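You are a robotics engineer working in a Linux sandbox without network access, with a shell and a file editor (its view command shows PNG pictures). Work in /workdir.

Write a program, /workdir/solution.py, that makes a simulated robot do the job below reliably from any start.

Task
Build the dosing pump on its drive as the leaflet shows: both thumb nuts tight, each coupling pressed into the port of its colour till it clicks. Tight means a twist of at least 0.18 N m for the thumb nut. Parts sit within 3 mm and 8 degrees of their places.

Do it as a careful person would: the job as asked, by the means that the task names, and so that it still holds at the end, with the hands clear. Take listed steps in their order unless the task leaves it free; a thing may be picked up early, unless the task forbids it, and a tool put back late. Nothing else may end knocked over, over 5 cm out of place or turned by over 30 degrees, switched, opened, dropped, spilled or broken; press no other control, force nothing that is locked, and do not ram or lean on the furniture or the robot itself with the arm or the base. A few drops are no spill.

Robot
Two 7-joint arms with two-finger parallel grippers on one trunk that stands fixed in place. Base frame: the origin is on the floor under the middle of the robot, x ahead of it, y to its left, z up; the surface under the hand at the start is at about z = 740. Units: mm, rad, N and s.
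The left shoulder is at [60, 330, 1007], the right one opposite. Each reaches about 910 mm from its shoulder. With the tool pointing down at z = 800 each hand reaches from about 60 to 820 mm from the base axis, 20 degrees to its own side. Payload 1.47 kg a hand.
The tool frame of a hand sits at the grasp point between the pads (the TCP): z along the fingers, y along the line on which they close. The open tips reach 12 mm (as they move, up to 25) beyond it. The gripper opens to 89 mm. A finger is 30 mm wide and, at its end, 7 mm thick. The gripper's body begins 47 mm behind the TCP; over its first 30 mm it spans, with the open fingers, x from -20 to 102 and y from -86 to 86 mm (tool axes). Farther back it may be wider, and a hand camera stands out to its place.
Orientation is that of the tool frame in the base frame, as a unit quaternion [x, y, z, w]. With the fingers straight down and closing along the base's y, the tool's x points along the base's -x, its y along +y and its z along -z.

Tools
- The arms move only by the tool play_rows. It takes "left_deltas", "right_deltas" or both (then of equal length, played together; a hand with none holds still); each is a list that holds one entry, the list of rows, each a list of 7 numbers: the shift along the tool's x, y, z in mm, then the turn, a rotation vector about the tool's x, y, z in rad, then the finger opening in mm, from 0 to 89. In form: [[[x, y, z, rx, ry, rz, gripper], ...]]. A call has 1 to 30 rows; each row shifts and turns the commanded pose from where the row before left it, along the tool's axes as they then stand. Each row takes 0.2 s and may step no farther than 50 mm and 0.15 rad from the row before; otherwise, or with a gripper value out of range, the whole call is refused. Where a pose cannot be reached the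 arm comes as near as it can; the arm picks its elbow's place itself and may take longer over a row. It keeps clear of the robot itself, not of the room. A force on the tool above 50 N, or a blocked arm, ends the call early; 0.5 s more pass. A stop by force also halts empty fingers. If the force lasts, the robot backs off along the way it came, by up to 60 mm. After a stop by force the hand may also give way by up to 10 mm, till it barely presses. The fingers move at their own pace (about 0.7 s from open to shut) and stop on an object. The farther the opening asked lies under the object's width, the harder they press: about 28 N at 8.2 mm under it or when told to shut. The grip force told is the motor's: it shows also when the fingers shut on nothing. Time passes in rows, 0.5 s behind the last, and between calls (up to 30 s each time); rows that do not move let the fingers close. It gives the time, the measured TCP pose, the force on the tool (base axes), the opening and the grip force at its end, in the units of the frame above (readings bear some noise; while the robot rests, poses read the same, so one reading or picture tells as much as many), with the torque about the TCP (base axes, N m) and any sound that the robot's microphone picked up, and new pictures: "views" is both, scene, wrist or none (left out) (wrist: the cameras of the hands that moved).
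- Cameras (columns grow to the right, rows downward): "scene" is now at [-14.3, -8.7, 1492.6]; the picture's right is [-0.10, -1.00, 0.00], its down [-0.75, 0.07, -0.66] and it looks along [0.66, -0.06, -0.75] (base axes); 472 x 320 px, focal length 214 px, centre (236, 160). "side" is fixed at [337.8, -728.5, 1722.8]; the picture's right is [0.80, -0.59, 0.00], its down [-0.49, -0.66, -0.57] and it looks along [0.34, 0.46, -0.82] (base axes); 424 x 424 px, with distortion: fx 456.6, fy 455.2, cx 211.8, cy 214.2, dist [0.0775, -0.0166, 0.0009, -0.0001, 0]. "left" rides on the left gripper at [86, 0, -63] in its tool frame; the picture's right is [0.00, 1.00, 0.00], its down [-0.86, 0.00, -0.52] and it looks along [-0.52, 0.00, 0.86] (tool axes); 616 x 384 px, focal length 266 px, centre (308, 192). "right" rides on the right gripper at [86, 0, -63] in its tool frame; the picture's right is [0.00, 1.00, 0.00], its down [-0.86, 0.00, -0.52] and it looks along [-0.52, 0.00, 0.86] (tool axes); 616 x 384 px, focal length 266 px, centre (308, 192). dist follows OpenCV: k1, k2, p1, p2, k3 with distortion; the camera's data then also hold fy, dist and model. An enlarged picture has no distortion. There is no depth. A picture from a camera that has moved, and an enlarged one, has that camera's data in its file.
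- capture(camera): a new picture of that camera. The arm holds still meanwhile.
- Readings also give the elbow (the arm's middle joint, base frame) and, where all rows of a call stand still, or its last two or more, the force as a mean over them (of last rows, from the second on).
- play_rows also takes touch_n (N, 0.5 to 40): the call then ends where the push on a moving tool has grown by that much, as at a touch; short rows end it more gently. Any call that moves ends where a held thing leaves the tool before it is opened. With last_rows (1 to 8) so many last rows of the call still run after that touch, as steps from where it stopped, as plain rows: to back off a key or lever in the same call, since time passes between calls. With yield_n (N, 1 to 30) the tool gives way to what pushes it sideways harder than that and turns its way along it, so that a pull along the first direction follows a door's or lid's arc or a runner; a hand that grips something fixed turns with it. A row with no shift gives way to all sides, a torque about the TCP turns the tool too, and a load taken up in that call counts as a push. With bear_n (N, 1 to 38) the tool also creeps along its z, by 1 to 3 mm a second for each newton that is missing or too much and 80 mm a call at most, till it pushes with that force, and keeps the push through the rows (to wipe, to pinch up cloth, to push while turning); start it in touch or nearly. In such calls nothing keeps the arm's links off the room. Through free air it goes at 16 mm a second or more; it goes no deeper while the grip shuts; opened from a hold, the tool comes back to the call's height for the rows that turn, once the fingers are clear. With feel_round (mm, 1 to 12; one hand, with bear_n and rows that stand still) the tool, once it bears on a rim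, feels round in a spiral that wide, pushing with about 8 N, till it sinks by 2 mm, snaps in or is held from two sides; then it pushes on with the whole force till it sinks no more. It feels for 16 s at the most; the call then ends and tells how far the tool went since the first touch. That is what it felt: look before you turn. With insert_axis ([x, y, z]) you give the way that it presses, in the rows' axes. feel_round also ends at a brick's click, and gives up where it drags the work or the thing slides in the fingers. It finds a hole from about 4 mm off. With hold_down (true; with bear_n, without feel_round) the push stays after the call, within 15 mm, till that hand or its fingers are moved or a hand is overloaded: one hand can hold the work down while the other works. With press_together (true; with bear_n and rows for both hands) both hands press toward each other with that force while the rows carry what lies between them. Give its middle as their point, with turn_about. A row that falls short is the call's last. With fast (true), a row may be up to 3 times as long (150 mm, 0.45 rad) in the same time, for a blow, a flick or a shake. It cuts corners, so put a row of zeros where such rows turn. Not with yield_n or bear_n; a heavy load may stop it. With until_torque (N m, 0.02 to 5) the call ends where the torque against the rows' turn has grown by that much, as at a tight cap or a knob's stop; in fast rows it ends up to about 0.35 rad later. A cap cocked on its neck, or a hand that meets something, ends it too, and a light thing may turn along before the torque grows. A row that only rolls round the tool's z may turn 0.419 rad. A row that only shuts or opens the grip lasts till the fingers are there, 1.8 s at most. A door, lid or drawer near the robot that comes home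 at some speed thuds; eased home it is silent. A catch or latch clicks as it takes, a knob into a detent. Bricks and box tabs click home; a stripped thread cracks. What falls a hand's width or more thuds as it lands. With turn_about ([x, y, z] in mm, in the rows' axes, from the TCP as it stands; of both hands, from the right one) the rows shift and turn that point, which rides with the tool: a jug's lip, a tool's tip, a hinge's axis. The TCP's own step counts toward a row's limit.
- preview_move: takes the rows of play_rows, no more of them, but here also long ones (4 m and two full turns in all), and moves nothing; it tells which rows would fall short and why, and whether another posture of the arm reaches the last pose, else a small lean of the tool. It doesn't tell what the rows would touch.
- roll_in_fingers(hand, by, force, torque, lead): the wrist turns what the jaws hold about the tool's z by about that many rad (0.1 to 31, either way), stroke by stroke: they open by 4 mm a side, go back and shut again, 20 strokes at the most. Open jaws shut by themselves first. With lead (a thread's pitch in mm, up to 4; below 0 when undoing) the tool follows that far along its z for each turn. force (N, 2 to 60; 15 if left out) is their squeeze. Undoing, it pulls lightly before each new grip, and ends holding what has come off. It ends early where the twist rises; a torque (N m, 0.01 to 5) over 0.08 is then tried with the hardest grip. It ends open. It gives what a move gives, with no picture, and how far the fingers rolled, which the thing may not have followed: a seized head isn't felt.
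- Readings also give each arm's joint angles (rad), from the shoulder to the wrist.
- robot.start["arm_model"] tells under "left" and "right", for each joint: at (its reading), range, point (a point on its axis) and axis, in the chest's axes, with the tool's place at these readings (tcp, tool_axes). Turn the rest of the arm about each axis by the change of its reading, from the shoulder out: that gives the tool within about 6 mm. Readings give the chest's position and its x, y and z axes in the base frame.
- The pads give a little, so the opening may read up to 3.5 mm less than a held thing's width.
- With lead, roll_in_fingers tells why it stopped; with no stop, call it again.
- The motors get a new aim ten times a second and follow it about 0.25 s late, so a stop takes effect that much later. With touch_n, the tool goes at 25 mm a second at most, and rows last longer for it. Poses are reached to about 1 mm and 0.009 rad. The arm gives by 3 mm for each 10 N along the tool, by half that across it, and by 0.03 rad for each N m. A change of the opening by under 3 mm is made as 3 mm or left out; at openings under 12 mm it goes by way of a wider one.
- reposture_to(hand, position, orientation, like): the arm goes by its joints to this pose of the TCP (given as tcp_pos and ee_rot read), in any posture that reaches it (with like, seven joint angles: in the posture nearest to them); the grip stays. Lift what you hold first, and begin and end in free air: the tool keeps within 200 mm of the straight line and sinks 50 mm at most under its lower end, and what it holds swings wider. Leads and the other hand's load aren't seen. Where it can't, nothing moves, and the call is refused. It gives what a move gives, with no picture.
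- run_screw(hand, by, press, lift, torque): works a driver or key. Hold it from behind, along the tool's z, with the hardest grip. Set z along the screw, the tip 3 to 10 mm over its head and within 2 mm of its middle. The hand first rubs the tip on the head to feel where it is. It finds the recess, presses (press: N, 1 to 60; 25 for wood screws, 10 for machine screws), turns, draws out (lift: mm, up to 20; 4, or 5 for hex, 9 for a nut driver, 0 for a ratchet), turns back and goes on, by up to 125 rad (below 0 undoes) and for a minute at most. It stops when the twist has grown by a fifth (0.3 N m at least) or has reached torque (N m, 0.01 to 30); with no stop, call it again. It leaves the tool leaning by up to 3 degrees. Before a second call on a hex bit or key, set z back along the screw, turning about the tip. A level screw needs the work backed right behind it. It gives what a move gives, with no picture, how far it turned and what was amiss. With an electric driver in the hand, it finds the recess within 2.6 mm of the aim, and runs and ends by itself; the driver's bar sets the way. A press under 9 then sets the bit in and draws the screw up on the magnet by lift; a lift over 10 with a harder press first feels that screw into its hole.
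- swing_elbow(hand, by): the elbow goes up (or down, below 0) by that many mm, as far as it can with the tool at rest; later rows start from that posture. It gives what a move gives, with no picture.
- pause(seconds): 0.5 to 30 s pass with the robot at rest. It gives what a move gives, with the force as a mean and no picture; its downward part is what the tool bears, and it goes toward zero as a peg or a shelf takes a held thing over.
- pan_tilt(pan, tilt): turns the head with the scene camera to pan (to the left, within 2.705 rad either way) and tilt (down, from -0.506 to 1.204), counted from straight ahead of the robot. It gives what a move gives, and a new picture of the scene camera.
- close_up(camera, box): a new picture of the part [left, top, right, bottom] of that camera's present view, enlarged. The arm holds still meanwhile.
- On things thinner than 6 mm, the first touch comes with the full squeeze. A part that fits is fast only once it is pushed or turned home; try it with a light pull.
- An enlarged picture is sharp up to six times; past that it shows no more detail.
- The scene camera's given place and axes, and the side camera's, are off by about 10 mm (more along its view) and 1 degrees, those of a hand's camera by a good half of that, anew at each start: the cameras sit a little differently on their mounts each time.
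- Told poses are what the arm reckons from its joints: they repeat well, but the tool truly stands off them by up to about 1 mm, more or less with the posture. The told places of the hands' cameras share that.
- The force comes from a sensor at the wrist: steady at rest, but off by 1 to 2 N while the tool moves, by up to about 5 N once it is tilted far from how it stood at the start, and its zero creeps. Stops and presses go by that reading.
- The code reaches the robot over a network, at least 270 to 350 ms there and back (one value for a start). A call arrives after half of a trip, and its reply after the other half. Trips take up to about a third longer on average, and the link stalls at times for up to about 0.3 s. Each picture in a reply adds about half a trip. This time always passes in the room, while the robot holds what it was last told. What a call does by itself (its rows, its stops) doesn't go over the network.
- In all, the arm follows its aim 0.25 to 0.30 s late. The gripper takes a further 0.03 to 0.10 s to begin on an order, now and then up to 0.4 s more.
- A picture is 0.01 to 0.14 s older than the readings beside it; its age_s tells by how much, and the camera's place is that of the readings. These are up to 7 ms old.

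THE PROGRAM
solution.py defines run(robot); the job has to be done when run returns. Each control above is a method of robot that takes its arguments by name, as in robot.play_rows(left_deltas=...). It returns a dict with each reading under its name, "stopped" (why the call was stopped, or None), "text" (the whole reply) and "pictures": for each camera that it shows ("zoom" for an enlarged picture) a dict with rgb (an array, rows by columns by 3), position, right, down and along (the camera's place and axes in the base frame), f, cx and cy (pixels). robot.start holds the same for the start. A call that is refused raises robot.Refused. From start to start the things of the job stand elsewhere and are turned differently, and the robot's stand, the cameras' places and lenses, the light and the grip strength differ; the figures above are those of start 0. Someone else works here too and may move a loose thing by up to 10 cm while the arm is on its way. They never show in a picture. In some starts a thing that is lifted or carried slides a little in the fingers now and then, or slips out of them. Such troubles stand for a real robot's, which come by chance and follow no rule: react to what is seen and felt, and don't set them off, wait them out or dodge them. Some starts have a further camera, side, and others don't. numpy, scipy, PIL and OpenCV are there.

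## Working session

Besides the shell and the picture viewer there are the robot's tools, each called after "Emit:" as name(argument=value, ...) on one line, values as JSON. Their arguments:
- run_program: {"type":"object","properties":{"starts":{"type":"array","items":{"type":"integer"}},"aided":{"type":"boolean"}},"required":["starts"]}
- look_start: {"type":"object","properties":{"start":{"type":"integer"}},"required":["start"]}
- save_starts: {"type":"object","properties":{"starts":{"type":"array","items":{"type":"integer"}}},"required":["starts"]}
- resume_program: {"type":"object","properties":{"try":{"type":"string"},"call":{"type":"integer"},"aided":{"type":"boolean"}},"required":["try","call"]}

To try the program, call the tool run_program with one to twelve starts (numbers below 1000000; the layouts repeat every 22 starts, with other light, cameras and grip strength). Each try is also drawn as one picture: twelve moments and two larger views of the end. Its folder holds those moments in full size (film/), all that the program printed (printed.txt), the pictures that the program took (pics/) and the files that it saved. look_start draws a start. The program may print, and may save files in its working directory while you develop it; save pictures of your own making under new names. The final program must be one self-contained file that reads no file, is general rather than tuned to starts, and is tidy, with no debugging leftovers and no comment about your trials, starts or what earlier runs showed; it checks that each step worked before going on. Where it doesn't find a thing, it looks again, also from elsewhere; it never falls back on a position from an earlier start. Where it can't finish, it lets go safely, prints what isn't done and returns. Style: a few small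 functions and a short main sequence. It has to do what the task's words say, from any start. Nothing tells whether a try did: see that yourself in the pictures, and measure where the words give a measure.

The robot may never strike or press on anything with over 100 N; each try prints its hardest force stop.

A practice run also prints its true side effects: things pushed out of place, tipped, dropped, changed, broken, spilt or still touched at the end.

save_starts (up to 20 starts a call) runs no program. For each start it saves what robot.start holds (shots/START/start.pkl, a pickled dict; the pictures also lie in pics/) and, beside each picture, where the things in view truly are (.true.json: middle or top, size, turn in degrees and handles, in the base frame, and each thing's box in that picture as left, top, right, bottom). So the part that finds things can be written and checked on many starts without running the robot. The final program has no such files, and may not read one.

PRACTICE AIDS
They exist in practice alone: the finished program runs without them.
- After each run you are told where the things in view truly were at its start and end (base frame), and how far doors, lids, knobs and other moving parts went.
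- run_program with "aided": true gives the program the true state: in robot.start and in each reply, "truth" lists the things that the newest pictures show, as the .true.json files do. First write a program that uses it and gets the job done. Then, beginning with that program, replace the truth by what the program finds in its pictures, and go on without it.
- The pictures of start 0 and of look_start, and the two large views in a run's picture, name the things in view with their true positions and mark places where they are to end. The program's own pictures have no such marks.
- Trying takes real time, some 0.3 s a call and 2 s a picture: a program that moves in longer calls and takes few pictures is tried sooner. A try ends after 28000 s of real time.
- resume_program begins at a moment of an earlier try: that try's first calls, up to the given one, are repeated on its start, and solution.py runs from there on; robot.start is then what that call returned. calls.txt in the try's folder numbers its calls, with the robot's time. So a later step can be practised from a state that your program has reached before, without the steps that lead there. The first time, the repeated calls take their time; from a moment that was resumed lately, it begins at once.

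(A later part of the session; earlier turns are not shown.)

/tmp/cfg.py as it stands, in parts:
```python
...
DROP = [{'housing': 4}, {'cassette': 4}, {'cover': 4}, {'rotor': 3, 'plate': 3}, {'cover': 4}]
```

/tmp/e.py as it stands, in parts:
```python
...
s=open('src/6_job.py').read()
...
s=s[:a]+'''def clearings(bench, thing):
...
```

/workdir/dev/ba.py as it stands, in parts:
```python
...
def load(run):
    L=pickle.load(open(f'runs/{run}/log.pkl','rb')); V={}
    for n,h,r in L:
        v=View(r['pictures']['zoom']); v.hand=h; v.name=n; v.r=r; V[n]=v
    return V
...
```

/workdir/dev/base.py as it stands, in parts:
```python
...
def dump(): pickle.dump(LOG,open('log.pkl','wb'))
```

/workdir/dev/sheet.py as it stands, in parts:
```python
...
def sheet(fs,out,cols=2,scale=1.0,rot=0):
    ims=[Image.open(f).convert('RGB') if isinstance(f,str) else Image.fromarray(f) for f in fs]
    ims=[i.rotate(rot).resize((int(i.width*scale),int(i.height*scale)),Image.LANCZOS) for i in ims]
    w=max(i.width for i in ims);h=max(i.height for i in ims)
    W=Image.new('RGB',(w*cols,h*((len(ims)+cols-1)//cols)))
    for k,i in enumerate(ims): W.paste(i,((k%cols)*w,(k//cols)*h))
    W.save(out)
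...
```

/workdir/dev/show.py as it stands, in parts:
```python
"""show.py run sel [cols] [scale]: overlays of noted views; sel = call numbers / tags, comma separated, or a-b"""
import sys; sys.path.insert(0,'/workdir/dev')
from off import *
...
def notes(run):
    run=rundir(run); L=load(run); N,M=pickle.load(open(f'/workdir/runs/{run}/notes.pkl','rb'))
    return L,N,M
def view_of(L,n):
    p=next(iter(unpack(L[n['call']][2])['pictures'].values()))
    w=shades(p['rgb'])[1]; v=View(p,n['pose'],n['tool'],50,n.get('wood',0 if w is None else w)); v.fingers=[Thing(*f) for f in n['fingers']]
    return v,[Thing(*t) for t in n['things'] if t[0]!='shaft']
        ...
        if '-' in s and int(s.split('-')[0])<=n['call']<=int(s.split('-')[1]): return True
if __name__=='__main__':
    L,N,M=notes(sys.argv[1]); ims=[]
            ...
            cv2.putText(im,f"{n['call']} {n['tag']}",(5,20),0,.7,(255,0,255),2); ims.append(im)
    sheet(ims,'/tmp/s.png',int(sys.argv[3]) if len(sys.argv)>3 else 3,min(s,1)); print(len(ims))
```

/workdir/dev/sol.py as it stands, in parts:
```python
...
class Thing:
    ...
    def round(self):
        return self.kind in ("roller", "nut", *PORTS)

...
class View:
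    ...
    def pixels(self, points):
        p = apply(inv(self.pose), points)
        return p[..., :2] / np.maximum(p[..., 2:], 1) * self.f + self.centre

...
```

Emit:
run_program(starts=[101,102,103,104,105,106,107,108,109,110], aided=true)

```text
start 101: the program ran to its end; ended at 601 s after 229 calls; force stops 0; side effects: none; picture: runs/058_start101/film.png
truly, at the start (base frame, mm): pump rotor middle [398.0, -88.0, 753.0], turned -9.0 degrees; pump roller middle [509.0, 208.0, 748.0], turned 136.0 degrees; pump roller middle [546.0, -122.0, 748.0], turned 12.0 degrees; pump roller middle [625.0, 6.0, 748.0], turned -104.0 degrees; pump roller middle [780.0, 174.0, 748.0], turned -68.0 degrees; rotor plate middle [709.0, -6.0, 750.0], turned -109.0 degrees; pump housing middle [512.0, -291.0, 753.0], turned -31.0 degrees; tube cassette middle [744.0, -577.0, 752.0], turned -146.0 degrees; pump cover middle [739.0, -340.0, 750.0], turned 118.0 degrees; thumb nut middle [518.0, 118.0, 749.0], turned 103.0 degrees; thumb nut middle [740.0, 270.0, 749.0], turned 156.0 degrees; inlet coupling middle [787.0, 75.0, 748.0], turned 3.0 degrees; outlet coupling middle [651.0, 181.0, 748.0], turned 16.0 degrees
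truly, at the end (base frame, mm): pump rotor middle [660.0, -160.0, 808.0], turned -2.0 degrees; pump roller middle [676.0, -144.0, 807.0], turned 154.0 degrees; pump roller middle [643.0, -176.0, 807.0], turned 70.0 degrees; pump roller middle [644.0, -143.0, 807.0], turned -165.0 degrees; pump roller middle [675.0, -177.0, 807.0], turned -68.0 degrees; rotor plate middle [659.0, -160.0, 826.0], turned -92.0 degrees; pump housing middle [665.0, -160.0, 808.0], turned -90.0 degrees; tube cassette middle [648.0, -382.0, 752.0], turned 52.0 degrees; pump cover middle [739.0, -340.0, 750.0], turned 118.0 degrees; thumb nut middle [518.0, 118.0, 749.0], turned 103.0 degrees; thumb nut middle [740.0, 270.0, 749.0], turned 156.0 degrees; inlet coupling middle [787.0, 75.0, 748.0], turned 3.0 degrees; outlet coupling middle [651.0, 181.0, 748.0], turned 16.0 degrees
cassette, try 1: dropped 61
un_path>._Quit: LOST cassette

calls 230 cpu 207

start 102: the program ran to its end; ended at 1008 s after 401 calls; force stops 0; side effects: none; picture: runs/058_start102/film.png
truly, at the start (base frame, mm): pump rotor middle [827.0, 289.0, 753.0], turned -117.0 degrees; pump roller middle [462.0, -65.0, 748.0], turned -101.0 degrees; pump roller middle [699.0, 55.0, 748.0], turned 102.0 degrees; pump roller middle [741.0, -151.0, 748.0], turned -148.0 degrees; pump roller middle [643.0, 93.0, 748.0], turned -46.0 degrees; rotor plate middle [636.0, 200.0, 750.0], turned -38.0 degrees; pump housing middle [395.0, -184.0, 753.0], turned 18.0 degrees; tube cassette middle [523.0, -560.0, 752.0], turned 125.0 degrees; pump cover middle [677.0, -372.0, 750.0], turned 133.0 degrees; thumb nut middle [624.0, 48.0, 749.0], turned 29.0 degrees; thumb nut middle [542.0, 38.0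, 749.0], turned 67.0 degrees; inlet coupling middle [745.0, 113.0, 748.0], turned -110.0 degrees; outlet coupling middle [534.0, 124.0, 748.0], turned -89.0 degrees; coupling holder middle [714.0, 155.0, 751.0], turned -94.0 degrees
truly, at the end (base frame, mm): pump rotor middle [610.0, -109.0, 808.0], turned 180.0 degrees; pump roller middle [594.0, -93.0, 807.0], turned -167.0 degrees; pump roller middle [627.0, -125.0, 807.0], turned -29.0 degrees; pump roller middle [627.0, -93.0, 807.0], turned -119.0 degrees; pump roller middle [594.0, -126.0, 807.0], turned -165.0 degrees; rotor plate middle [610.0, -109.0, 826.0], turned 0.0 degrees; pump housing middle [615.0, -109.0, 808.0], turned -90.0 degrees; tube cassette middle [595.0, -109.0, 807.0], turned -90.0 degrees; pump cover middle [616.0, -109.0, 832.0], turned -90.0 degrees; thumb nut middle [624.0, 48.0, 749.0], turned 29.0 degrees; thumb nut middle [542.0, 38.0, 749.0], turned 67.0 degrees; inlet coupling middle [745.0, 113.0, 748.0], turned -110.0 degrees; outlet coupling middle [534.0, 124.0, 748.0], turned -89.0 degrees
plate, try 1: the plate slipped out of the fingers
cover, try 1: dropped 2
cover, try 2: dropped 9
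cover, try 3: dropped 108
cover, try 4: dropped 134
calls 402 cpu 292

start 103: the program ran to its end; ended at 1810 s after 639 calls; force stops 0; side effects: none; picture: runs/058_start103/film.png
truly, at the start (base frame, mm): pump rotor middle [438.0, 160.0, 753.0], turned 32.0 degrees; pump roller middle [769.0, -91.0, 748.0], turned -82.0 degrees; pump roller middle [671.0, 265.0, 748.0], turned 49.0 degrees; pump roller middle [862.0, 178.0, 748.0], turned 45.0 degrees; pump roller middle [677.0, 150.0, 748.0], turned -160.0 degrees; rotor plate middle [644.0, 88.0, 750.0], turned -72.0 degrees; pump housing middle [542.0, -256.0, 753.0], turned 142.0 degrees; tube cassette middle [747.0, -558.0, 752.0], turned -80.0 degrees; pump cover middle [726.0, -365.0, 750.0], turned -85.0 degrees; thumb nut middle [584.0, 85.0, 749.0], turned -107.0 degrees; thumb nut middle [582.0, 150.0, 749.0], turned -12.0 degrees; inlet coupling middle [734.0, 64.0, 748.0], turned -142.0 degrees; outlet coupling middle [724.0, 235.0, 748.0], turned 108.0 degrees
truly, at the end (base frame, mm): pump rotor middle [660.0, -109.0, 808.0], turned 0.0 degrees; pump roller middle [676.0, -94.0, 807.0], turned -70.0 degrees; pump roller middle [643.0, -126.0, 807.0], turned 19.0 degrees; pump roller middle [676.0, -125.0, 807.0], turned 18.0 degrees; pump roller middle [643.0, -93.0, 807.0], turned -177.0 degrees; rotor plate middle [660.0, -110.0, 826.0], turned -90.0 degrees; pump housing middle [527.0, -215.0, 753.0], turned -111.0 degrees; tube cassette middle [747.0, -558.0, 752.0], turned -80.0 degrees; pump cover middle [726.0, -365.0, 750.0], turned -85.0 degrees; thumb nut middle [584.0, 85.0, 749.0], turned -107.0 degrees; thumb nut middle [582.0, 150.0, 749.0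], turned -12.0 degrees; inlet coupling middle [734.0, 64.0, 748.0], turned -142.0 degrees; outlet coupling middle [724.0, 235.0, 748.0], turned 108.0 degrees
housing, try 1: dropped 110
housing, try 2: dropped 2
housing, try 3: the housing is not in the fingers
housing, try 4: the housing is not in the fingers
housing, try 5: the housing is not in the fingers
housing, try 6: the housing is not in the fingers
housing, try 7: the housing is not in the fingers
housing, try 8: the housing is not in the fingers
housing, try 9: the housing is not where it was
housing, try 10: the housing is not where it was
housing, try 11: the housing is not in the fingers
housing, try 12: dropped 147
Stopped: gave up on the housing. Not done: housing.
calls 640 cpu 621

start 104: the program ran to its end; ended at 871 s after 355 calls; force stops 0; side effects: none; picture: runs/058_start104/film.png
truly, at the start (base frame, mm): pump rotor middle [613.0, 118.0, 753.0], turned 152.0 degrees; pump roller middle [634.0, 224.0, 748.0], turned 117.0 degrees; pump roller middle [477.0, 207.0, 748.0], turned 87.0 degrees; pump roller middle [745.0, -86.0, 748.0], turned -87.0 degrees; pump roller middle [640.0, 17.0, 748.0], turned -123.0 degrees; rotor plate middle [823.0, 181.0, 750.0], turned 59.0 degrees; pump housing middle [421.0, -253.0, 753.0], turned 23.0 degrees; tube cassette middle [570.0, -531.0, 752.0], turned 156.0 degrees; pump cover middle [680.0, -287.0, 750.0], turned -161.0 degrees; thumb nut middle [636.0, 380.0, 749.0], turned -146.0 degrees; thumb nut middle [417.0, 51.0, 749.0], turned -71.0 degrees; inlet coupling middle [712.0, 300.0, 748.0], turned -4.0 degrees; outlet coupling middle [589.0, 371.0, 748.0], turned 99.0 degrees; coupling holder middle [720.0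, 170.0, 751.0], turned -90.0 degrees
truly, at the end (base frame, mm): pump rotor middle [610.0, -110.0, 808.0], turned 179.0 degrees; pump roller middle [594.0, -93.0, 807.0], turned 102.0 degrees; pump roller middle [627.0, -94.0, 807.0], turned 87.0 degrees; pump roller middle [625.0, -126.0, 807.0], turned -178.0 degrees; pump roller middle [593.0, -125.0, 807.0], turned 174.0 degrees; rotor plate middle [610.0, -110.0, 826.0], turned -2.0 degrees; pump housing middle [615.0, -109.0, 808.0], turned -90.0 degrees; tube cassette middle [595.0, -109.0, 807.0], turned -90.0 degrees; pump cover middle [616.0, -110.0, 832.0], turned -90.0 degrees; thumb nut middle [636.0, 380.0, 749.0], turned -146.0 degrees; thumb nut middle [417.0, 51.0, 749.0], turned -71.0 degrees; inlet coupling middle [712.0, 300.0, 748.0], turned -4.0 degrees; outlet coupling middle [589.0, 371.0, 748.0], turned 99.0 degrees; coupling holder middle [720.0, 170.0, 751.0], turned -90.0 degrees
cover, try 1: dropped 50
cover, try 2: dropped 130
cover, try 3: dropped 61
cover, try 4: dropped 9
calls 356 cpu 249

start 105: the program ran to its end; ended at 1538 s after 567 calls; force stops 0; side effects: none; picture: runs/058_start105/film.png
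truly, at the start (base frame, mm): pump rotor middle [652.0, 37.0, 753.0], turned -124.0 degrees; pump roller middle [698.0, -92.0, 748.0], turned 145.0 degrees; pump roller middle [677.0, 275.0, 748.0], turned -153.0 degrees; pump roller middle [775.0, 249.0, 748.0], turned -95.0 degrees; pump roller middle [502.0, -55.0, 748.0], turned 127.0 degrees; rotor plate middle [546.0, 228.0, 750.0], turned -148.0 degrees; pump housing middle [474.0, -321.0, 753.0], turned 3.0 degrees; tube cassette middle [752.0, -488.0, 752.0], turned -178.0 degrees; pump cover middle [720.0, -308.0, 750.0], turned 118.0 degrees; thumb nut middle [579.0, 115.0, 749.0], turned 61.0 degrees; thumb nut middle [610.0, 218.0, 749.0], turned -99.0 degrees; inlet coupling middle [760.0, 48.0, 748.0], turned 43.0 degrees; outlet coupling middle [728.0, 336.0, 748.0], turned 133.0 degrees; coupling holder middle [720.0, 170.0, 751.0], turned -90.0 degrees
truly, at the end (base frame, mm): pump rotor middle [610.0, -110.0, 808.0], turned -90.0 degrees; pump roller middle [627.0, -93.0, 807.0], turned 175.0 degrees; pump roller middle [594.0, -94.0, 807.0], turned -167.0 degrees; pump roller middle [594.0, -126.0, 807.0], turned 145.0 degrees; pump roller middle [627.0, -125.0, 807.0], turned -129.0 degrees; rotor plate middle [489.0, -25.0, 750.0], turned 95.0 degrees; pump housing middle [474.0, -321.0, 753.0], turned 3.0 degrees; tube cassette middle [752.0, -488.0, 752.0], turned -178.0 degrees; pump cover middle [720.0, -308.0, 750.0], turned 118.0 degrees; thumb nut middle [579.0, 115.0, 749.0], turned 61.0 degrees; thumb nut middle [610.0, 218.0, 749.0], turned -99.0 degrees; inlet coupling middle [760.0, 48.0, 748.0], turned 43.0 degrees; outlet coupling middle [728.0, 336.0, 748.0], turned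 133.0 degrees; coupling holder middle [720.0, 170.0, 751.0], turned -90.0 degrees
rotor, try 1: dropped 31
rotor, try 2: dropped 44
rotor, try 3: dropped 107
plate, try 1: dropped 38
plate, try 2: the hand met something on its way down to the plate
plate, try 3: the hand met something on its way down to the plate
plate, try 4: the hand met something on its way down to the plate
plate, try 5: the plate is not where it was
plate, try 6: the hand met something on its way down to the plate
plate, try 7: the plate is not where it was
plate, try 8: the hand met something on its way down to the plate
plate, try 9: the plate is not where it was
plate, try 10: the hand met something on its way down to the plate
plate, try 11: the plate is not where it was
plate, try 12: the hand met something on its way down to the plate
Stopped: gave up on the plate. Not done: plate.
calls 568 cpu 569

start 106: the program ran to its end; ended at 585 s after 223 calls; force stops 0; side effects: none; picture: runs/058_start106/film.png
truly, at the start (base frame, mm): pump rotor middle [716.0, 26.0, 753.0], turned 149.0 degrees; pump roller middle [757.0, 408.0, 748.0], turned 101.0 degrees; pump roller middle [490.0, 192.0, 748.0], turned 24.0 degrees; pump roller middle [771.0, 217.0, 748.0], turned -26.0 degrees; pump roller middle [520.0, 431.0, 748.0], turned 30.0 degrees; rotor plate middle [489.0, 357.0, 750.0], turned -69.0 degrees; pump housing middle [497.0, -196.0, 753.0], turned -109.0 degrees; tube cassette middle [578.0, -405.0, 752.0], turned 20.0 degrees; pump cover middle [724.0, -185.0, 750.0], turned -92.0 degrees; thumb nut middle [462.0, 97.0, 749.0], turned -77.0 degrees; thumb nut middle [569.0, 219.0, 749.0], turned 66.0 degrees; inlet coupling middle [724.0,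 112.0, 748.0], turned -114.0 degrees; outlet coupling middle [527.0, 87.0, 748.0], turned -8.0 degrees; coupling holder middle [720.0, 270.0, 751.0], turned -90.0 degrees
truly, at the end (base frame, mm): pump rotor middle [610.0, -9.0, 808.0], turned 92.0 degrees; pump roller middle [594.0, -26.0, 807.0], turned -18.0 degrees; pump roller middle [626.0, 8.0, 807.0], turned 26.0 degrees; pump roller middle [627.0, -25.0, 807.0], turned -56.0 degrees; pump roller middle [594.0, 6.0, 807.0], turned 2.0 degrees; rotor plate middle [611.0, -9.0, 826.0], turned -178.0 degrees; pump housing middle [621.0, -92.0, 800.0], turned -70.0 degrees; tube cassette middle [578.0, -405.0, 752.0], turned 20.0 degrees; pump cover middle [724.0, -185.0, 750.0], turned -92.0 degrees; thumb nut middle [462.0, 97.0, 749.0], turned -77.0 degrees; thumb nut middle [569.0, 219.0, 749.0], turned 66.0 degrees; inlet coupling middle [724.0, 112.0, 748.0], turned -114.0 degrees; outlet coupling middle [527.0, 87.0, 748.0], turned -8.0 degrees; coupling holder middle [720.0, 270.0, 751.0], turned -90.0 degrees
housing, try 1: dropped 40
run_path>._Quit: LOST housing

calls 224 cpu 244

start 107: the program ran to its end; ended at 1000 s after 381 calls; force stops 0; side effects: none; picture: runs/058_start107/film.png
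truly, at the start (base frame, mm): pump rotor middle [437.0, -51.0, 753.0], turned -103.0 degrees; pump roller middle [703.0, -41.0, 748.0], turned 121.0 degrees; pump roller middle [396.0, 246.0, 748.0], turned -11.0 degrees; pump roller middle [544.0, 208.0, 748.0], turned 142.0 degrees; pump roller middle [790.0, -31.0, 748.0], turned 0.0 degrees; rotor plate middle [580.0, 71.0, 750.0], turned 161.0 degrees; pump housing middle [510.0, -298.0, 753.0], turned -157.0 degrees; tube cassette middle [689.0, -539.0, 752.0], turned -66.0 degrees; pump cover middle [696.0, -343.0, 750.0], turned -105.0 degrees; thumb nut middle [836.0, 210.0, 749.0], turned -117.0 degrees; thumb nut middle [736.0, 290.0, 749.0], turned 176.0 degrees; inlet coupling middle [757.0, 214.0, 748.0], turned -72.0 degrees; outlet coupling middle [661.0, 109.0, 748.0], turned 0.0 degrees
truly, at the end (base frame, mm): pump rotor middle [610.0, -110.0, 808.0], turned -90.0 degrees; pump roller middle [595.0, -126.0, 807.0], turned 164.0 degrees; pump roller middle [627.0, -94.0, 807.0], turned -41.0 degrees; pump roller middle [594.0, -94.0, 807.0], turned 128.0 degrees; pump roller middle [627.0, -127.0, 807.0], turned -61.0 degrees; rotor plate middle [548.0, -107.0, 808.0], turned -178.0 degrees; pump housing middle [510.0, -298.0, 753.0], turned -157.0 degrees; tube cassette middle [689.0, -539.0, 752.0], turned -66.0 degrees; pump cover middle [696.0, -343.0, 750.0], turned -105.0 degrees; thumb nut middle [836.0, 210.0, 749.0], turned -117.0 degrees; thumb nut middle [736.0, 290.0, 749.0], turned 176.0 degrees; inlet coupling middle [757.0, 214.0, 748.0], turned -72.0 degrees; outlet coupling middle [661.0, 109.0, 748.0], turned 0.0 degrees; coupling holder middle [720.0, 170.0, 751.0],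 turned -90.0 degrees
rotor, try 1: dropped 27
rotor, try 2: the rotor is not in the fingers
rotor, try 3: the hand met something on its way down to the rotor
rotor, try 4: the hand met something on its way down to the rotor
rotor, try 5: dropped 102
rotor, try 6: dropped 32
plate, try 1: dropped 50

<run_path>._Quit: LOST plate

calls 382 cpu 371

start 108: the program ran to its end; ended at 1830 s after 652 calls; force stops 0; side effects: none; picture: runs/058_start108/film.png
truly, at the start (base frame, mm): pump rotor middle [538.0, 89.0, 753.0], turned 68.0 degrees; pump roller middle [400.0, 135.0, 748.0], turned 91.0 degrees; pump roller middle [762.0, 77.0, 748.0], turned 104.0 degrees; pump roller middle [535.0, 209.0, 748.0], turned 24.0 degrees; rotor plate middle [684.0, 52.0, 750.0], turned 151.0 degrees; pump housing middle [388.0, -230.0, 753.0], turned 125.0 degrees; tube cassette middle [524.0, -453.0, 752.0], turned 174.0 degrees; pump cover middle [668.0, -281.0, 750.0], turned 87.0 degrees; thumb nut middle [662.0, 322.0, 749.0], turned -155.0 degrees; thumb nut middle [604.0, 226.0, 749.0], turned -19.0 degrees; inlet coupling middle [771.0, 227.0, 748.0], turned 137.0 degrees; outlet coupling middle [804.0, 181.0, 748.0], turned 26.0 degrees
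truly, at the end (base frame, mm): pump rotor middle [610.0, -110.0, 808.0], turned 90.0 degrees; pump roller middle [626.0, -94.0, 807.0], turned 77.0 degrees; pump roller middle [626.0, -125.0, 807.0], turned -87.0 degrees; pump roller middle [594.0, -126.0, 807.0], turned -13.0 degrees; pump roller middle [594.0, -93.0, 807.0], turned 6.0 degrees; rotor plate middle [610.0, -109.0, 825.0], turned 180.0 degrees; pump housing middle [614.0, -81.0, 823.0], turned -124.0 degrees; tube cassette middle [524.0, -453.0, 752.0], turned 174.0 degrees; pump cover middle [668.0, -281.0, 750.0], turned 87.0 degrees; thumb nut middle [662.0, 322.0, 749.0], turned -155.0 degrees; thumb nut middle [604.0, 226.0, 749.0], turned -19.0 degrees; inlet coupling middle [771.0, 227.0, 748.0], turned 137.0 degrees; outlet coupling middle [804.0, 181.0, 748.0], turned 26.0 degrees; coupling holder middle [720.0, 170.0, 751.0], turned -90.0 degrees
housing, try 1: dropped 85
housing, try 2: dropped 54
housing, try 3: dropped 41
housing, try 4: the housing is not in the fingers
housing, try 5: the housing is not in the fingers
housing, try 6: the housing is not in the fingers
housing, try 7: the housing is not where it was
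housing, try 8: the housing is not where it was
housing, try 9: the housing is not in the fingers
housing, try 10: the housing is not in the fingers
housing, try 11: dropped 12
housing, try 12: the hand met something on its way down to the housing
Stopped: gave up on the housing. Not done: housing.
calls 653 cpu 697

start 109: the program ran to its end; ended at 612 s after 236 calls; force stops 0; side effects: none; picture: runs/058_start109/film.png
truly, at the start (base frame, mm): pump rotor middle [689.0, -331.0, 753.0], turned -159.0 degrees; pump roller middle [602.0, 221.0, 748.0], turned -109.0 degrees; pump roller middle [421.0, -46.0, 748.0], turned 35.0 degrees; pump roller middle [715.0, -211.0, 748.0], turned 90.0 degrees; pump roller middle [482.0, 167.0, 748.0], turned -119.0 degrees; rotor plate middle [511.0, -63.0, 750.0], turned -120.0 degrees; pump housing middle [443.0, -362.0, 753.0], turned 109.0 degrees; tube cassette middle [456.0, -609.0, 752.0], turned 82.0 degrees; pump cover middle [691.0, -531.0, 750.0], turned 29.0 degrees; thumb nut middle [789.0, 133.0, 749.0], turned 55.0 degrees; thumb nut middle [553.0, 40.0, 749.0], turned 161.0 degrees; inlet coupling middle [832.0, 70.0, 748.0], turned 52.0 degrees; outlet coupling middle [684.0, 220.0, 748.0], turned -135.0 degrees; coupling holder middle [791.0, 32.0, 751.0], turned -92.0 degrees
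truly, at the end (base frame, mm): pump rotor middle [610.0, -210.0, 808.0], turned -88.0 degrees; pump roller middle [627.0, -225.0, 807.0], turned 163.0 degrees; pump roller middle [595.0, -226.0, 807.0], turned 53.0 degrees; pump roller middle [625.0, -192.0, 807.0], turned 104.0 degrees; pump roller middle [593.0, -194.0, 807.0], turned 167.0 degrees; rotor plate middle [610.0, -209.0, 826.0], turned -178.0 degrees; pump housing middle [514.0, -114.0, 782.0], turned -138.0 degrees; tube cassette middle [456.0, -609.0, 752.0], turned 82.0 degrees; pump cover middle [691.0, -531.0, 750.0], turned 29.0 degrees; thumb nut middle [789.0, 133.0, 749.0], turned 55.0 degrees; thumb nut middle [553.0, 40.0, 749.0], turned 161.0 degrees; inlet coupling middle [832.0, 70.0, 748.0], turned 52.0 degrees; outlet coupling middle [684.0, 220.0, 748.0], turned -135.0 degrees; leaflet middle [901.0, -301.0, 873.0], turned -90.0 degrees
housing, try 1: dropped 21
run_path>._Quit: LOST housing

calls 237 cpu 201

start 110: the program ran to its end; ended at 1673 s after 609 calls; force stops 0; side effects: none; picture: runs/058_start110/film.png
truly, at the start (base frame, mm): pump rotor middle [767.0, -26.0, 753.0], turned 16.0 degrees; pump roller middle [493.0, -6.0, 748.0], turned -146.0 degrees; pump roller middle [762.0, 278.0, 748.0], turned 8.0 degrees; pump roller middle [684.0, 204.0, 748.0], turned -94.0 degrees; pump roller middle [738.0, -128.0, 748.0], turned -109.0 degrees; rotor plate middle [647.0, 150.0, 750.0], turned -177.0 degrees; pump housing middle [541.0, -415.0, 753.0], turned 110.0 degrees; tube cassette middle [691.0, -618.0, 752.0], turned 88.0 degrees; pump cover middle [785.0, -372.0, 750.0], turned -88.0 degrees; thumb nut middle [556.0, -85.0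, 749.0], turned 77.0 degrees; thumb nut middle [550.0, 7.0, 749.0], turned -37.0 degrees; inlet coupling middle [824.0, 125.0, 748.0], turned -76.0 degrees; outlet coupling middle [564.0, 249.0, 748.0], turned -39.0 degrees
truly, at the end (base frame, mm): pump rotor middle [660.0, -160.0, 808.0], turned -3.0 degrees; pump roller middle [677.0, -144.0, 807.0], turned -88.0 degrees; pump roller middle [644.0, -143.0, 807.0], turned -39.0 degrees; pump roller middle [643.0, -175.0, 807.0], turned -108.0 degrees; pump roller middle [675.0, -177.0, 807.0], turned -135.0 degrees; rotor plate middle [660.0, -160.0, 826.0], turned 177.0 degrees; pump housing middle [665.0, -160.0, 808.0], turned -90.0 degrees; tube cassette middle [645.0, -159.0, 807.0], turned -90.0 degrees; pump cover middle [733.0, -298.0, 778.0], turned -90.0 degrees; thumb nut middle [556.0, -85.0, 749.0], turned 77.0 degrees; thumb nut middle [550.0, 7.0, 749.0], turned -37.0 degrees; inlet coupling middle [824.0, 125.0, 748.0], turned -76.0 degrees; outlet coupling middle [564.0, 249.0, 748.0], turned -39.0 degrees
cassette, try 1: the cassette slipped out of the fingers
cover, try 1: dropped 135
cover, try 2: the hand met something on its way down to the cover
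cover, try 3: the hand met something on its way down to the cover
cover, try 4: the hand met something on its way down to the cover
cover, try 5: the hand met something on its way down to the cover
cover, try 6: the hand met something on its way down to the cover
cover, try 7: the hand met something on its way down to the cover
cover, try 8: the hand met something on its way down to the cover
cover, try 9: the hand met something on its way down to the cover
cover, try 10: the hand met something on its way down to the cover
cover, try 11: the hand met something on its way down to the cover
cover, try 12: the hand met something on its way down to the cover
Stopped: gave up on the cover. Not done: cover.
calls 610 cpu 597
```

```bash
cd /workdir && cat > dev/drops.py <<'E'
"""drops.py RUN...: landings after each harness drop"""
import sys,re; sys.path.insert(0,'/workdir/dev')
from show import *
NAME={'rotor':'pump rotor','plate':'rotor plate','housing':'pump housing','cassette':'tube cassette','cover':'pump cover'}
def landings(runs):
    for r in runs:
      for f in sorted(glob.glob(f'/workdir/runs/{int(r):03d}_*/dev.txt')):
        run=f.split('/')[-2]; L,N,M=notes(run)
        for m in re.finditer(r'\[(\d+)\] DROP (\w+) (\S+)',open(f).read()):
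            c,k=int(m[1]),m[2]; t=None
            for i in range(c+2,min(len(L),c+40)):
                x=[x for x in (L[i][2].get('truth') or []) if x['name']==NAME.get(k)] if isinstance(L[i][2],dict) and L[i][2].get('pictures') else []
                if x: t=x[0]; break
            yield run,L,N,c,k,float(m[3]),t
if __name__=='__main__':
    ims=[]
    for run,L,N,c,k,d,t in landings(sys.argv[1:]):
        print(run,c,k,round(d),t and ([int(v) for v in t['centre']],t['tilt'],int(t['yaw'])))
        n=[n for n in N if n['call'] and c<n['call']<c+20 and L[n['call']][0]=='capture']
        if n and t and t['tilt']>3:
            im=view_of(L,n[-1])[0].rgb.copy(); cv2.putText(im,f"{run[-3:]} {c} {k} {t['tilt']}",(5,30),0,1,(255,0,255),2); ims.append(im)
    sheet(ims,'/tmp/s.png',4,0.75)
E
OMP_NUM_THREADS=1 python3 dev/drops.py 57 58
```

```text
057_start100 153 cassette 89 ([617, -306, 782], 69, -121)
058_start101 161 cassette 62 ([648, -382, 752], 180, 52)
058_start102 234 cover 2 ([734, -139, 750], 0, -90)
058_start102 274 cover 9 ([732, -141, 750], 0, -96)
058_start102 313 cover 109 ([735, -139, 750], 0, -96)
058_start102 352 cover 135 ([734, -140, 750], 0, -96)
058_start103 148 housing 110 ([581, -226, 756], 3, 163)
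058_start103 182 housing 3 ([664, -141, 822], 16, -106)
058_start103 634 housing 148 None
058_start104 188 cover 51 ([717, -225, 750], 0, -127)
058_start104 228 cover 131 ([718, -224, 750], 0, -126)
058_start104 267 cover 61 ([735, -189, 750], 0, -91)
058_start104 306 cover 9 ([733, -161, 750], 0, -86)
058_start105 39 rotor 31 ([566, -110, 811], 5, -89)
058_start105 59 rotor 45 ([568, -121, 808], 0, -100)
058_start105 78 rotor 107 ([567, -117, 808], 0, -100)
058_start105 191 plate 38 ([489, -30, 751], 134, 81)
058_start106 157 housing 41 ([621, -92, 800], 36, -70)
058_start107 39 rotor 27 ([592, -102, 820], 24, -106)
058_start107 180 rotor 102 ([568, -93, 808], 0, -127)
058_start107 199 rotor 32 ([571, -95, 808], 0, -127)
058_start107 313 plate 50 ([548, -107, 808], 9, -178)
058_start108 152 housing 85 ([464, -208, 753], 0, 146)
058_start108 175 housing 54 ([550, -237, 757], 4, 167)
058_start108 216 housing 41 ([611, -144, 822], 16, -115)
058_start108 612 housing 13 ([615, -81, 823], 16, -124)
058_start109 167 housing 21 ([514, -114, 782], 42, -138)
058_start110 242 cover 135 ([731, -302, 778], 24, -93)
```

View /tmp/s.png

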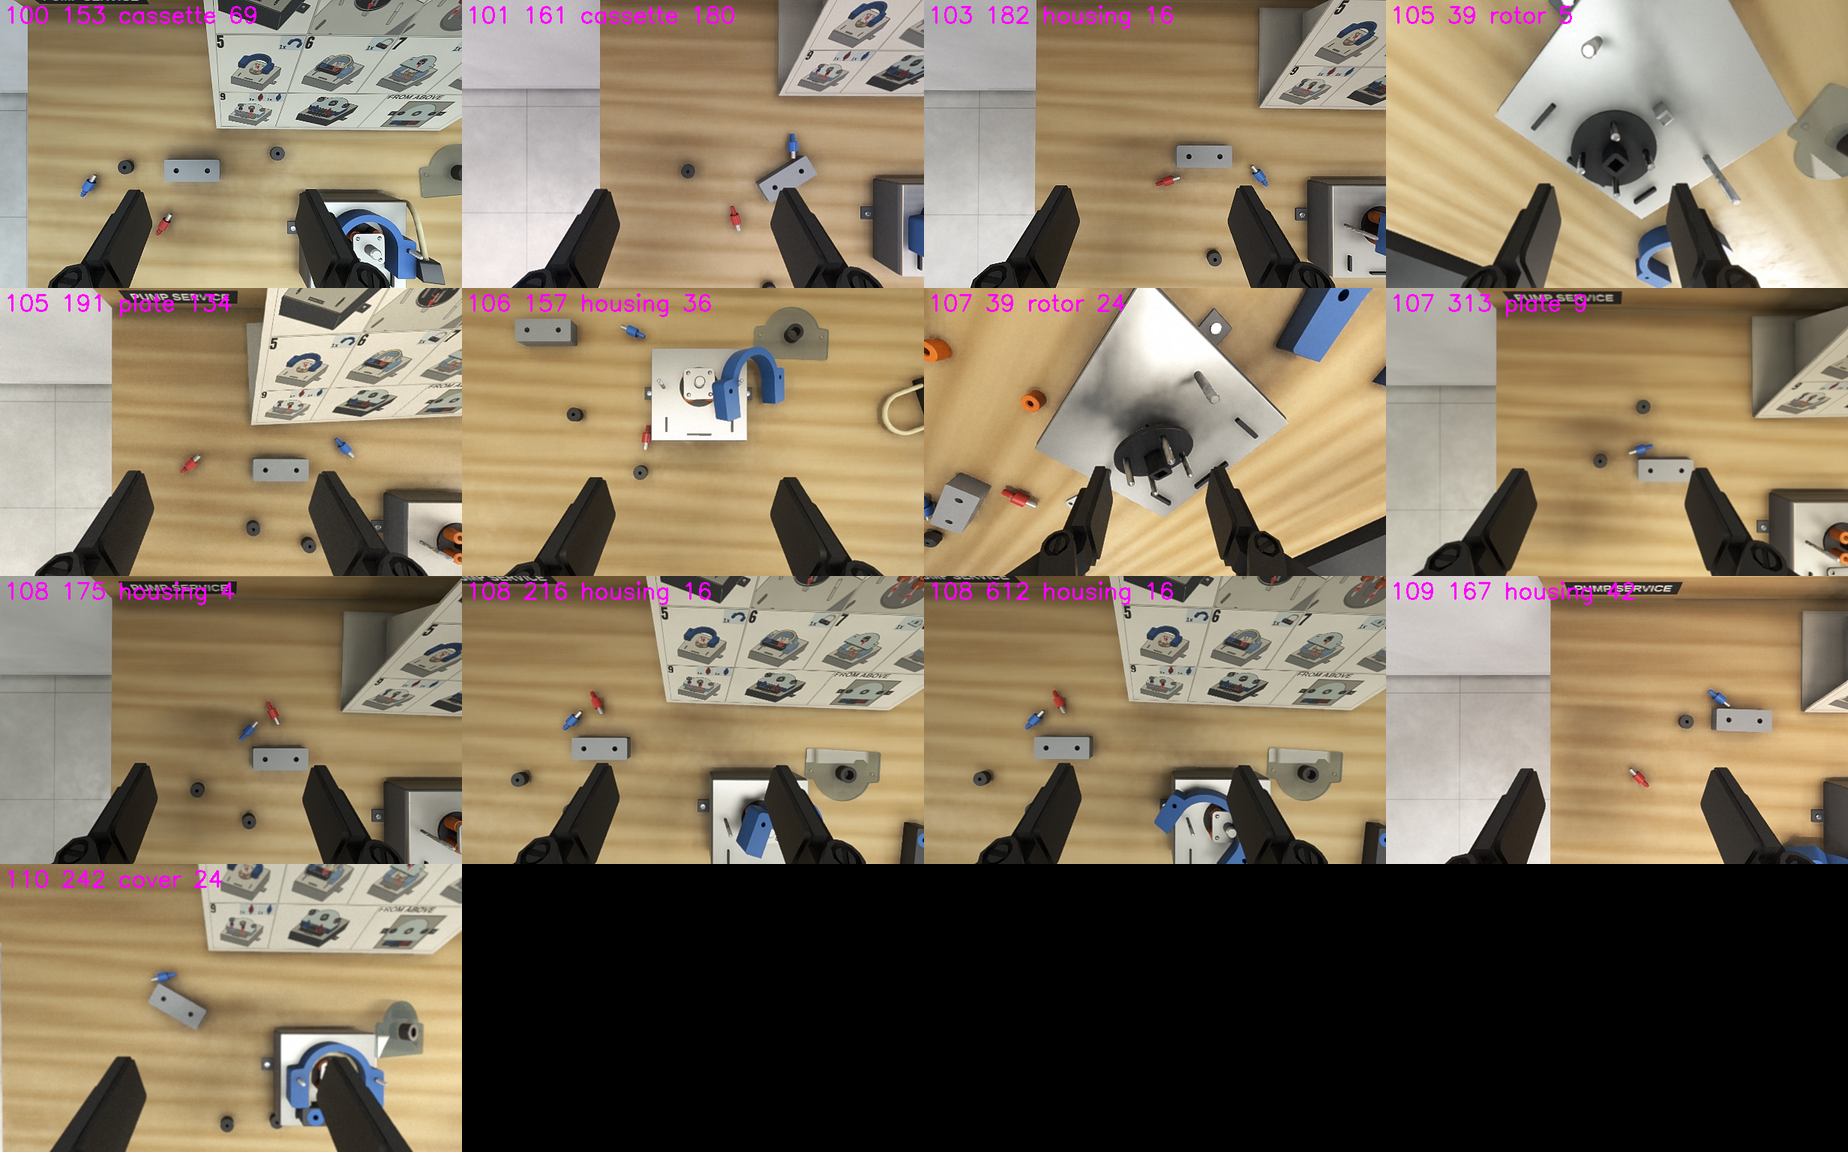

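```bash
cd /workdir && grep DROP runs/058_start102/dev.txt; cat > dev/mk_cases.py <<'E'
from drops import *
import os
out=pickle.load(open('/tmp/cases.pkl','rb')) if os.path.exists('/tmp/cases.pkl') and '+' in sys.argv else []
for run,L,N,c,k,d,t in landings([a for a in sys.argv[1:] if a!='+']):
    S=[n for n in N if n['tag']=='survey' and c<n['call']<c+45][:8]
    F=[n for n in N if n['tag']=='fallen' and c<n['call']<c+15][:1]
    if not t or not F: continue
    def pk(n):
        v,things=view_of(L,n); return v
    known=[x for x in view_of(L,F[0])[1] if x.kind!=k]
    out.append(dict(name=f'{run[-3:]}_{c}',kind=k,truth=t,views=[pk(n) for n in S],near=pk(F[0]),known=known))
    print(len(out)-1,out[-1]['name'],k,len(S),t['tilt'],end=' | ')
pickle.dump(out,open('/tmp/cases.pkl','wb'))
ims=[]
for C in out:
    if C['truth']['tilt']>4 and C['views']:
        p=np.array(C['truth']['centre'])
        for v in [C['near']]+sorted(C['views'],key=lambda v:norm(v.eye-p-(-60,0,0)))[:2]:
            r=int(100*v.f/norm(v.eye-p)); x,y=v.pixels(p)
            ims.append(cv2.resize(cv2.getRectSubPix(v.rgb,(2*r,2*r),(x,y)),(200,200),interpolation=cv2.INTER_CUBIC))
sheet(ims,'/tmp/s.png',9,1)
E
cd dev && OMP_NUM_THREADS=1 python3 mk_cases.py 57 58; nproc; cat sheet.py
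```

```text
[234] DROP cover 2.13 [ 619.38 -124.21  861.95]
[274] DROP cover 9.15 [ 630.19 -113.97  861.56]
[313] DROP cover 108.91 [ 731.24 -140.78  841.  ]
[352] DROP cover 134.77 [ 734.64 -139.57  812.85]
0 100_153 cassette 8 69 | 1 101_161 cassette 8 180 | 2 102_234 cover 8 0 | 3 102_274 cover 8 0 | 4 102_313 cover 8 0 | 5 102_352 cover 8 0 | 6 103_148 housing 0 3 | 7 103_182 housing 8 16 | 8 104_188 cover 8 0 | 9 104_228 cover 8 0 | 10 104_267 cover 8 0 | 11 104_306 cover 8 0 | 12 105_39 rotor 0 5 | 13 105_59 rotor 0 0 | 14 105_78 rotor 0 0 | 15 105_191 plate 8 134 | 16 106_157 housing 8 36 | 17 107_39 rotor 7 24 | 18 107_180 rotor 0 0 | 19 107_199 rotor 0 0 | 20 107_313 plate 8 9 | 21 108_152 housing 3 0 | 22 108_175 housing 8 4 | 23 108_216 housing 8 16 | 24 108_612 housing 8 16 | 25 109_167 housing 8 42 | 26 110_242 cover 8 24 | 2
import sys,glob
from PIL import Image
def sheet(fs,out,cols=2,scale=1.0,rot=0):
    ims=[Image.open(f).convert('RGB') if isinstance(f,str) else Image.fromarray(f) for f in fs]
    ims=[i.rotate(rot).resize((int(i.width*scale),int(i.height*scale)),Image.LANCZOS) for i in ims]
    w=max(i.width for i in ims);h=max(i.height for i in ims)
    W=Image.new('RGB',(w*cols,h*((len(ims)+cols-1)//cols)))
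    for k,i in enumerate(ims): W.paste(i,((k%cols)*w,(k//cols)*h))
    W.save(out)
if __name__=='__main__':
    sheet(sys.argv[5:],sys.argv[1],int(sys.argv[2]),float(sys.argv[3]),int(sys.argv[4]))
```

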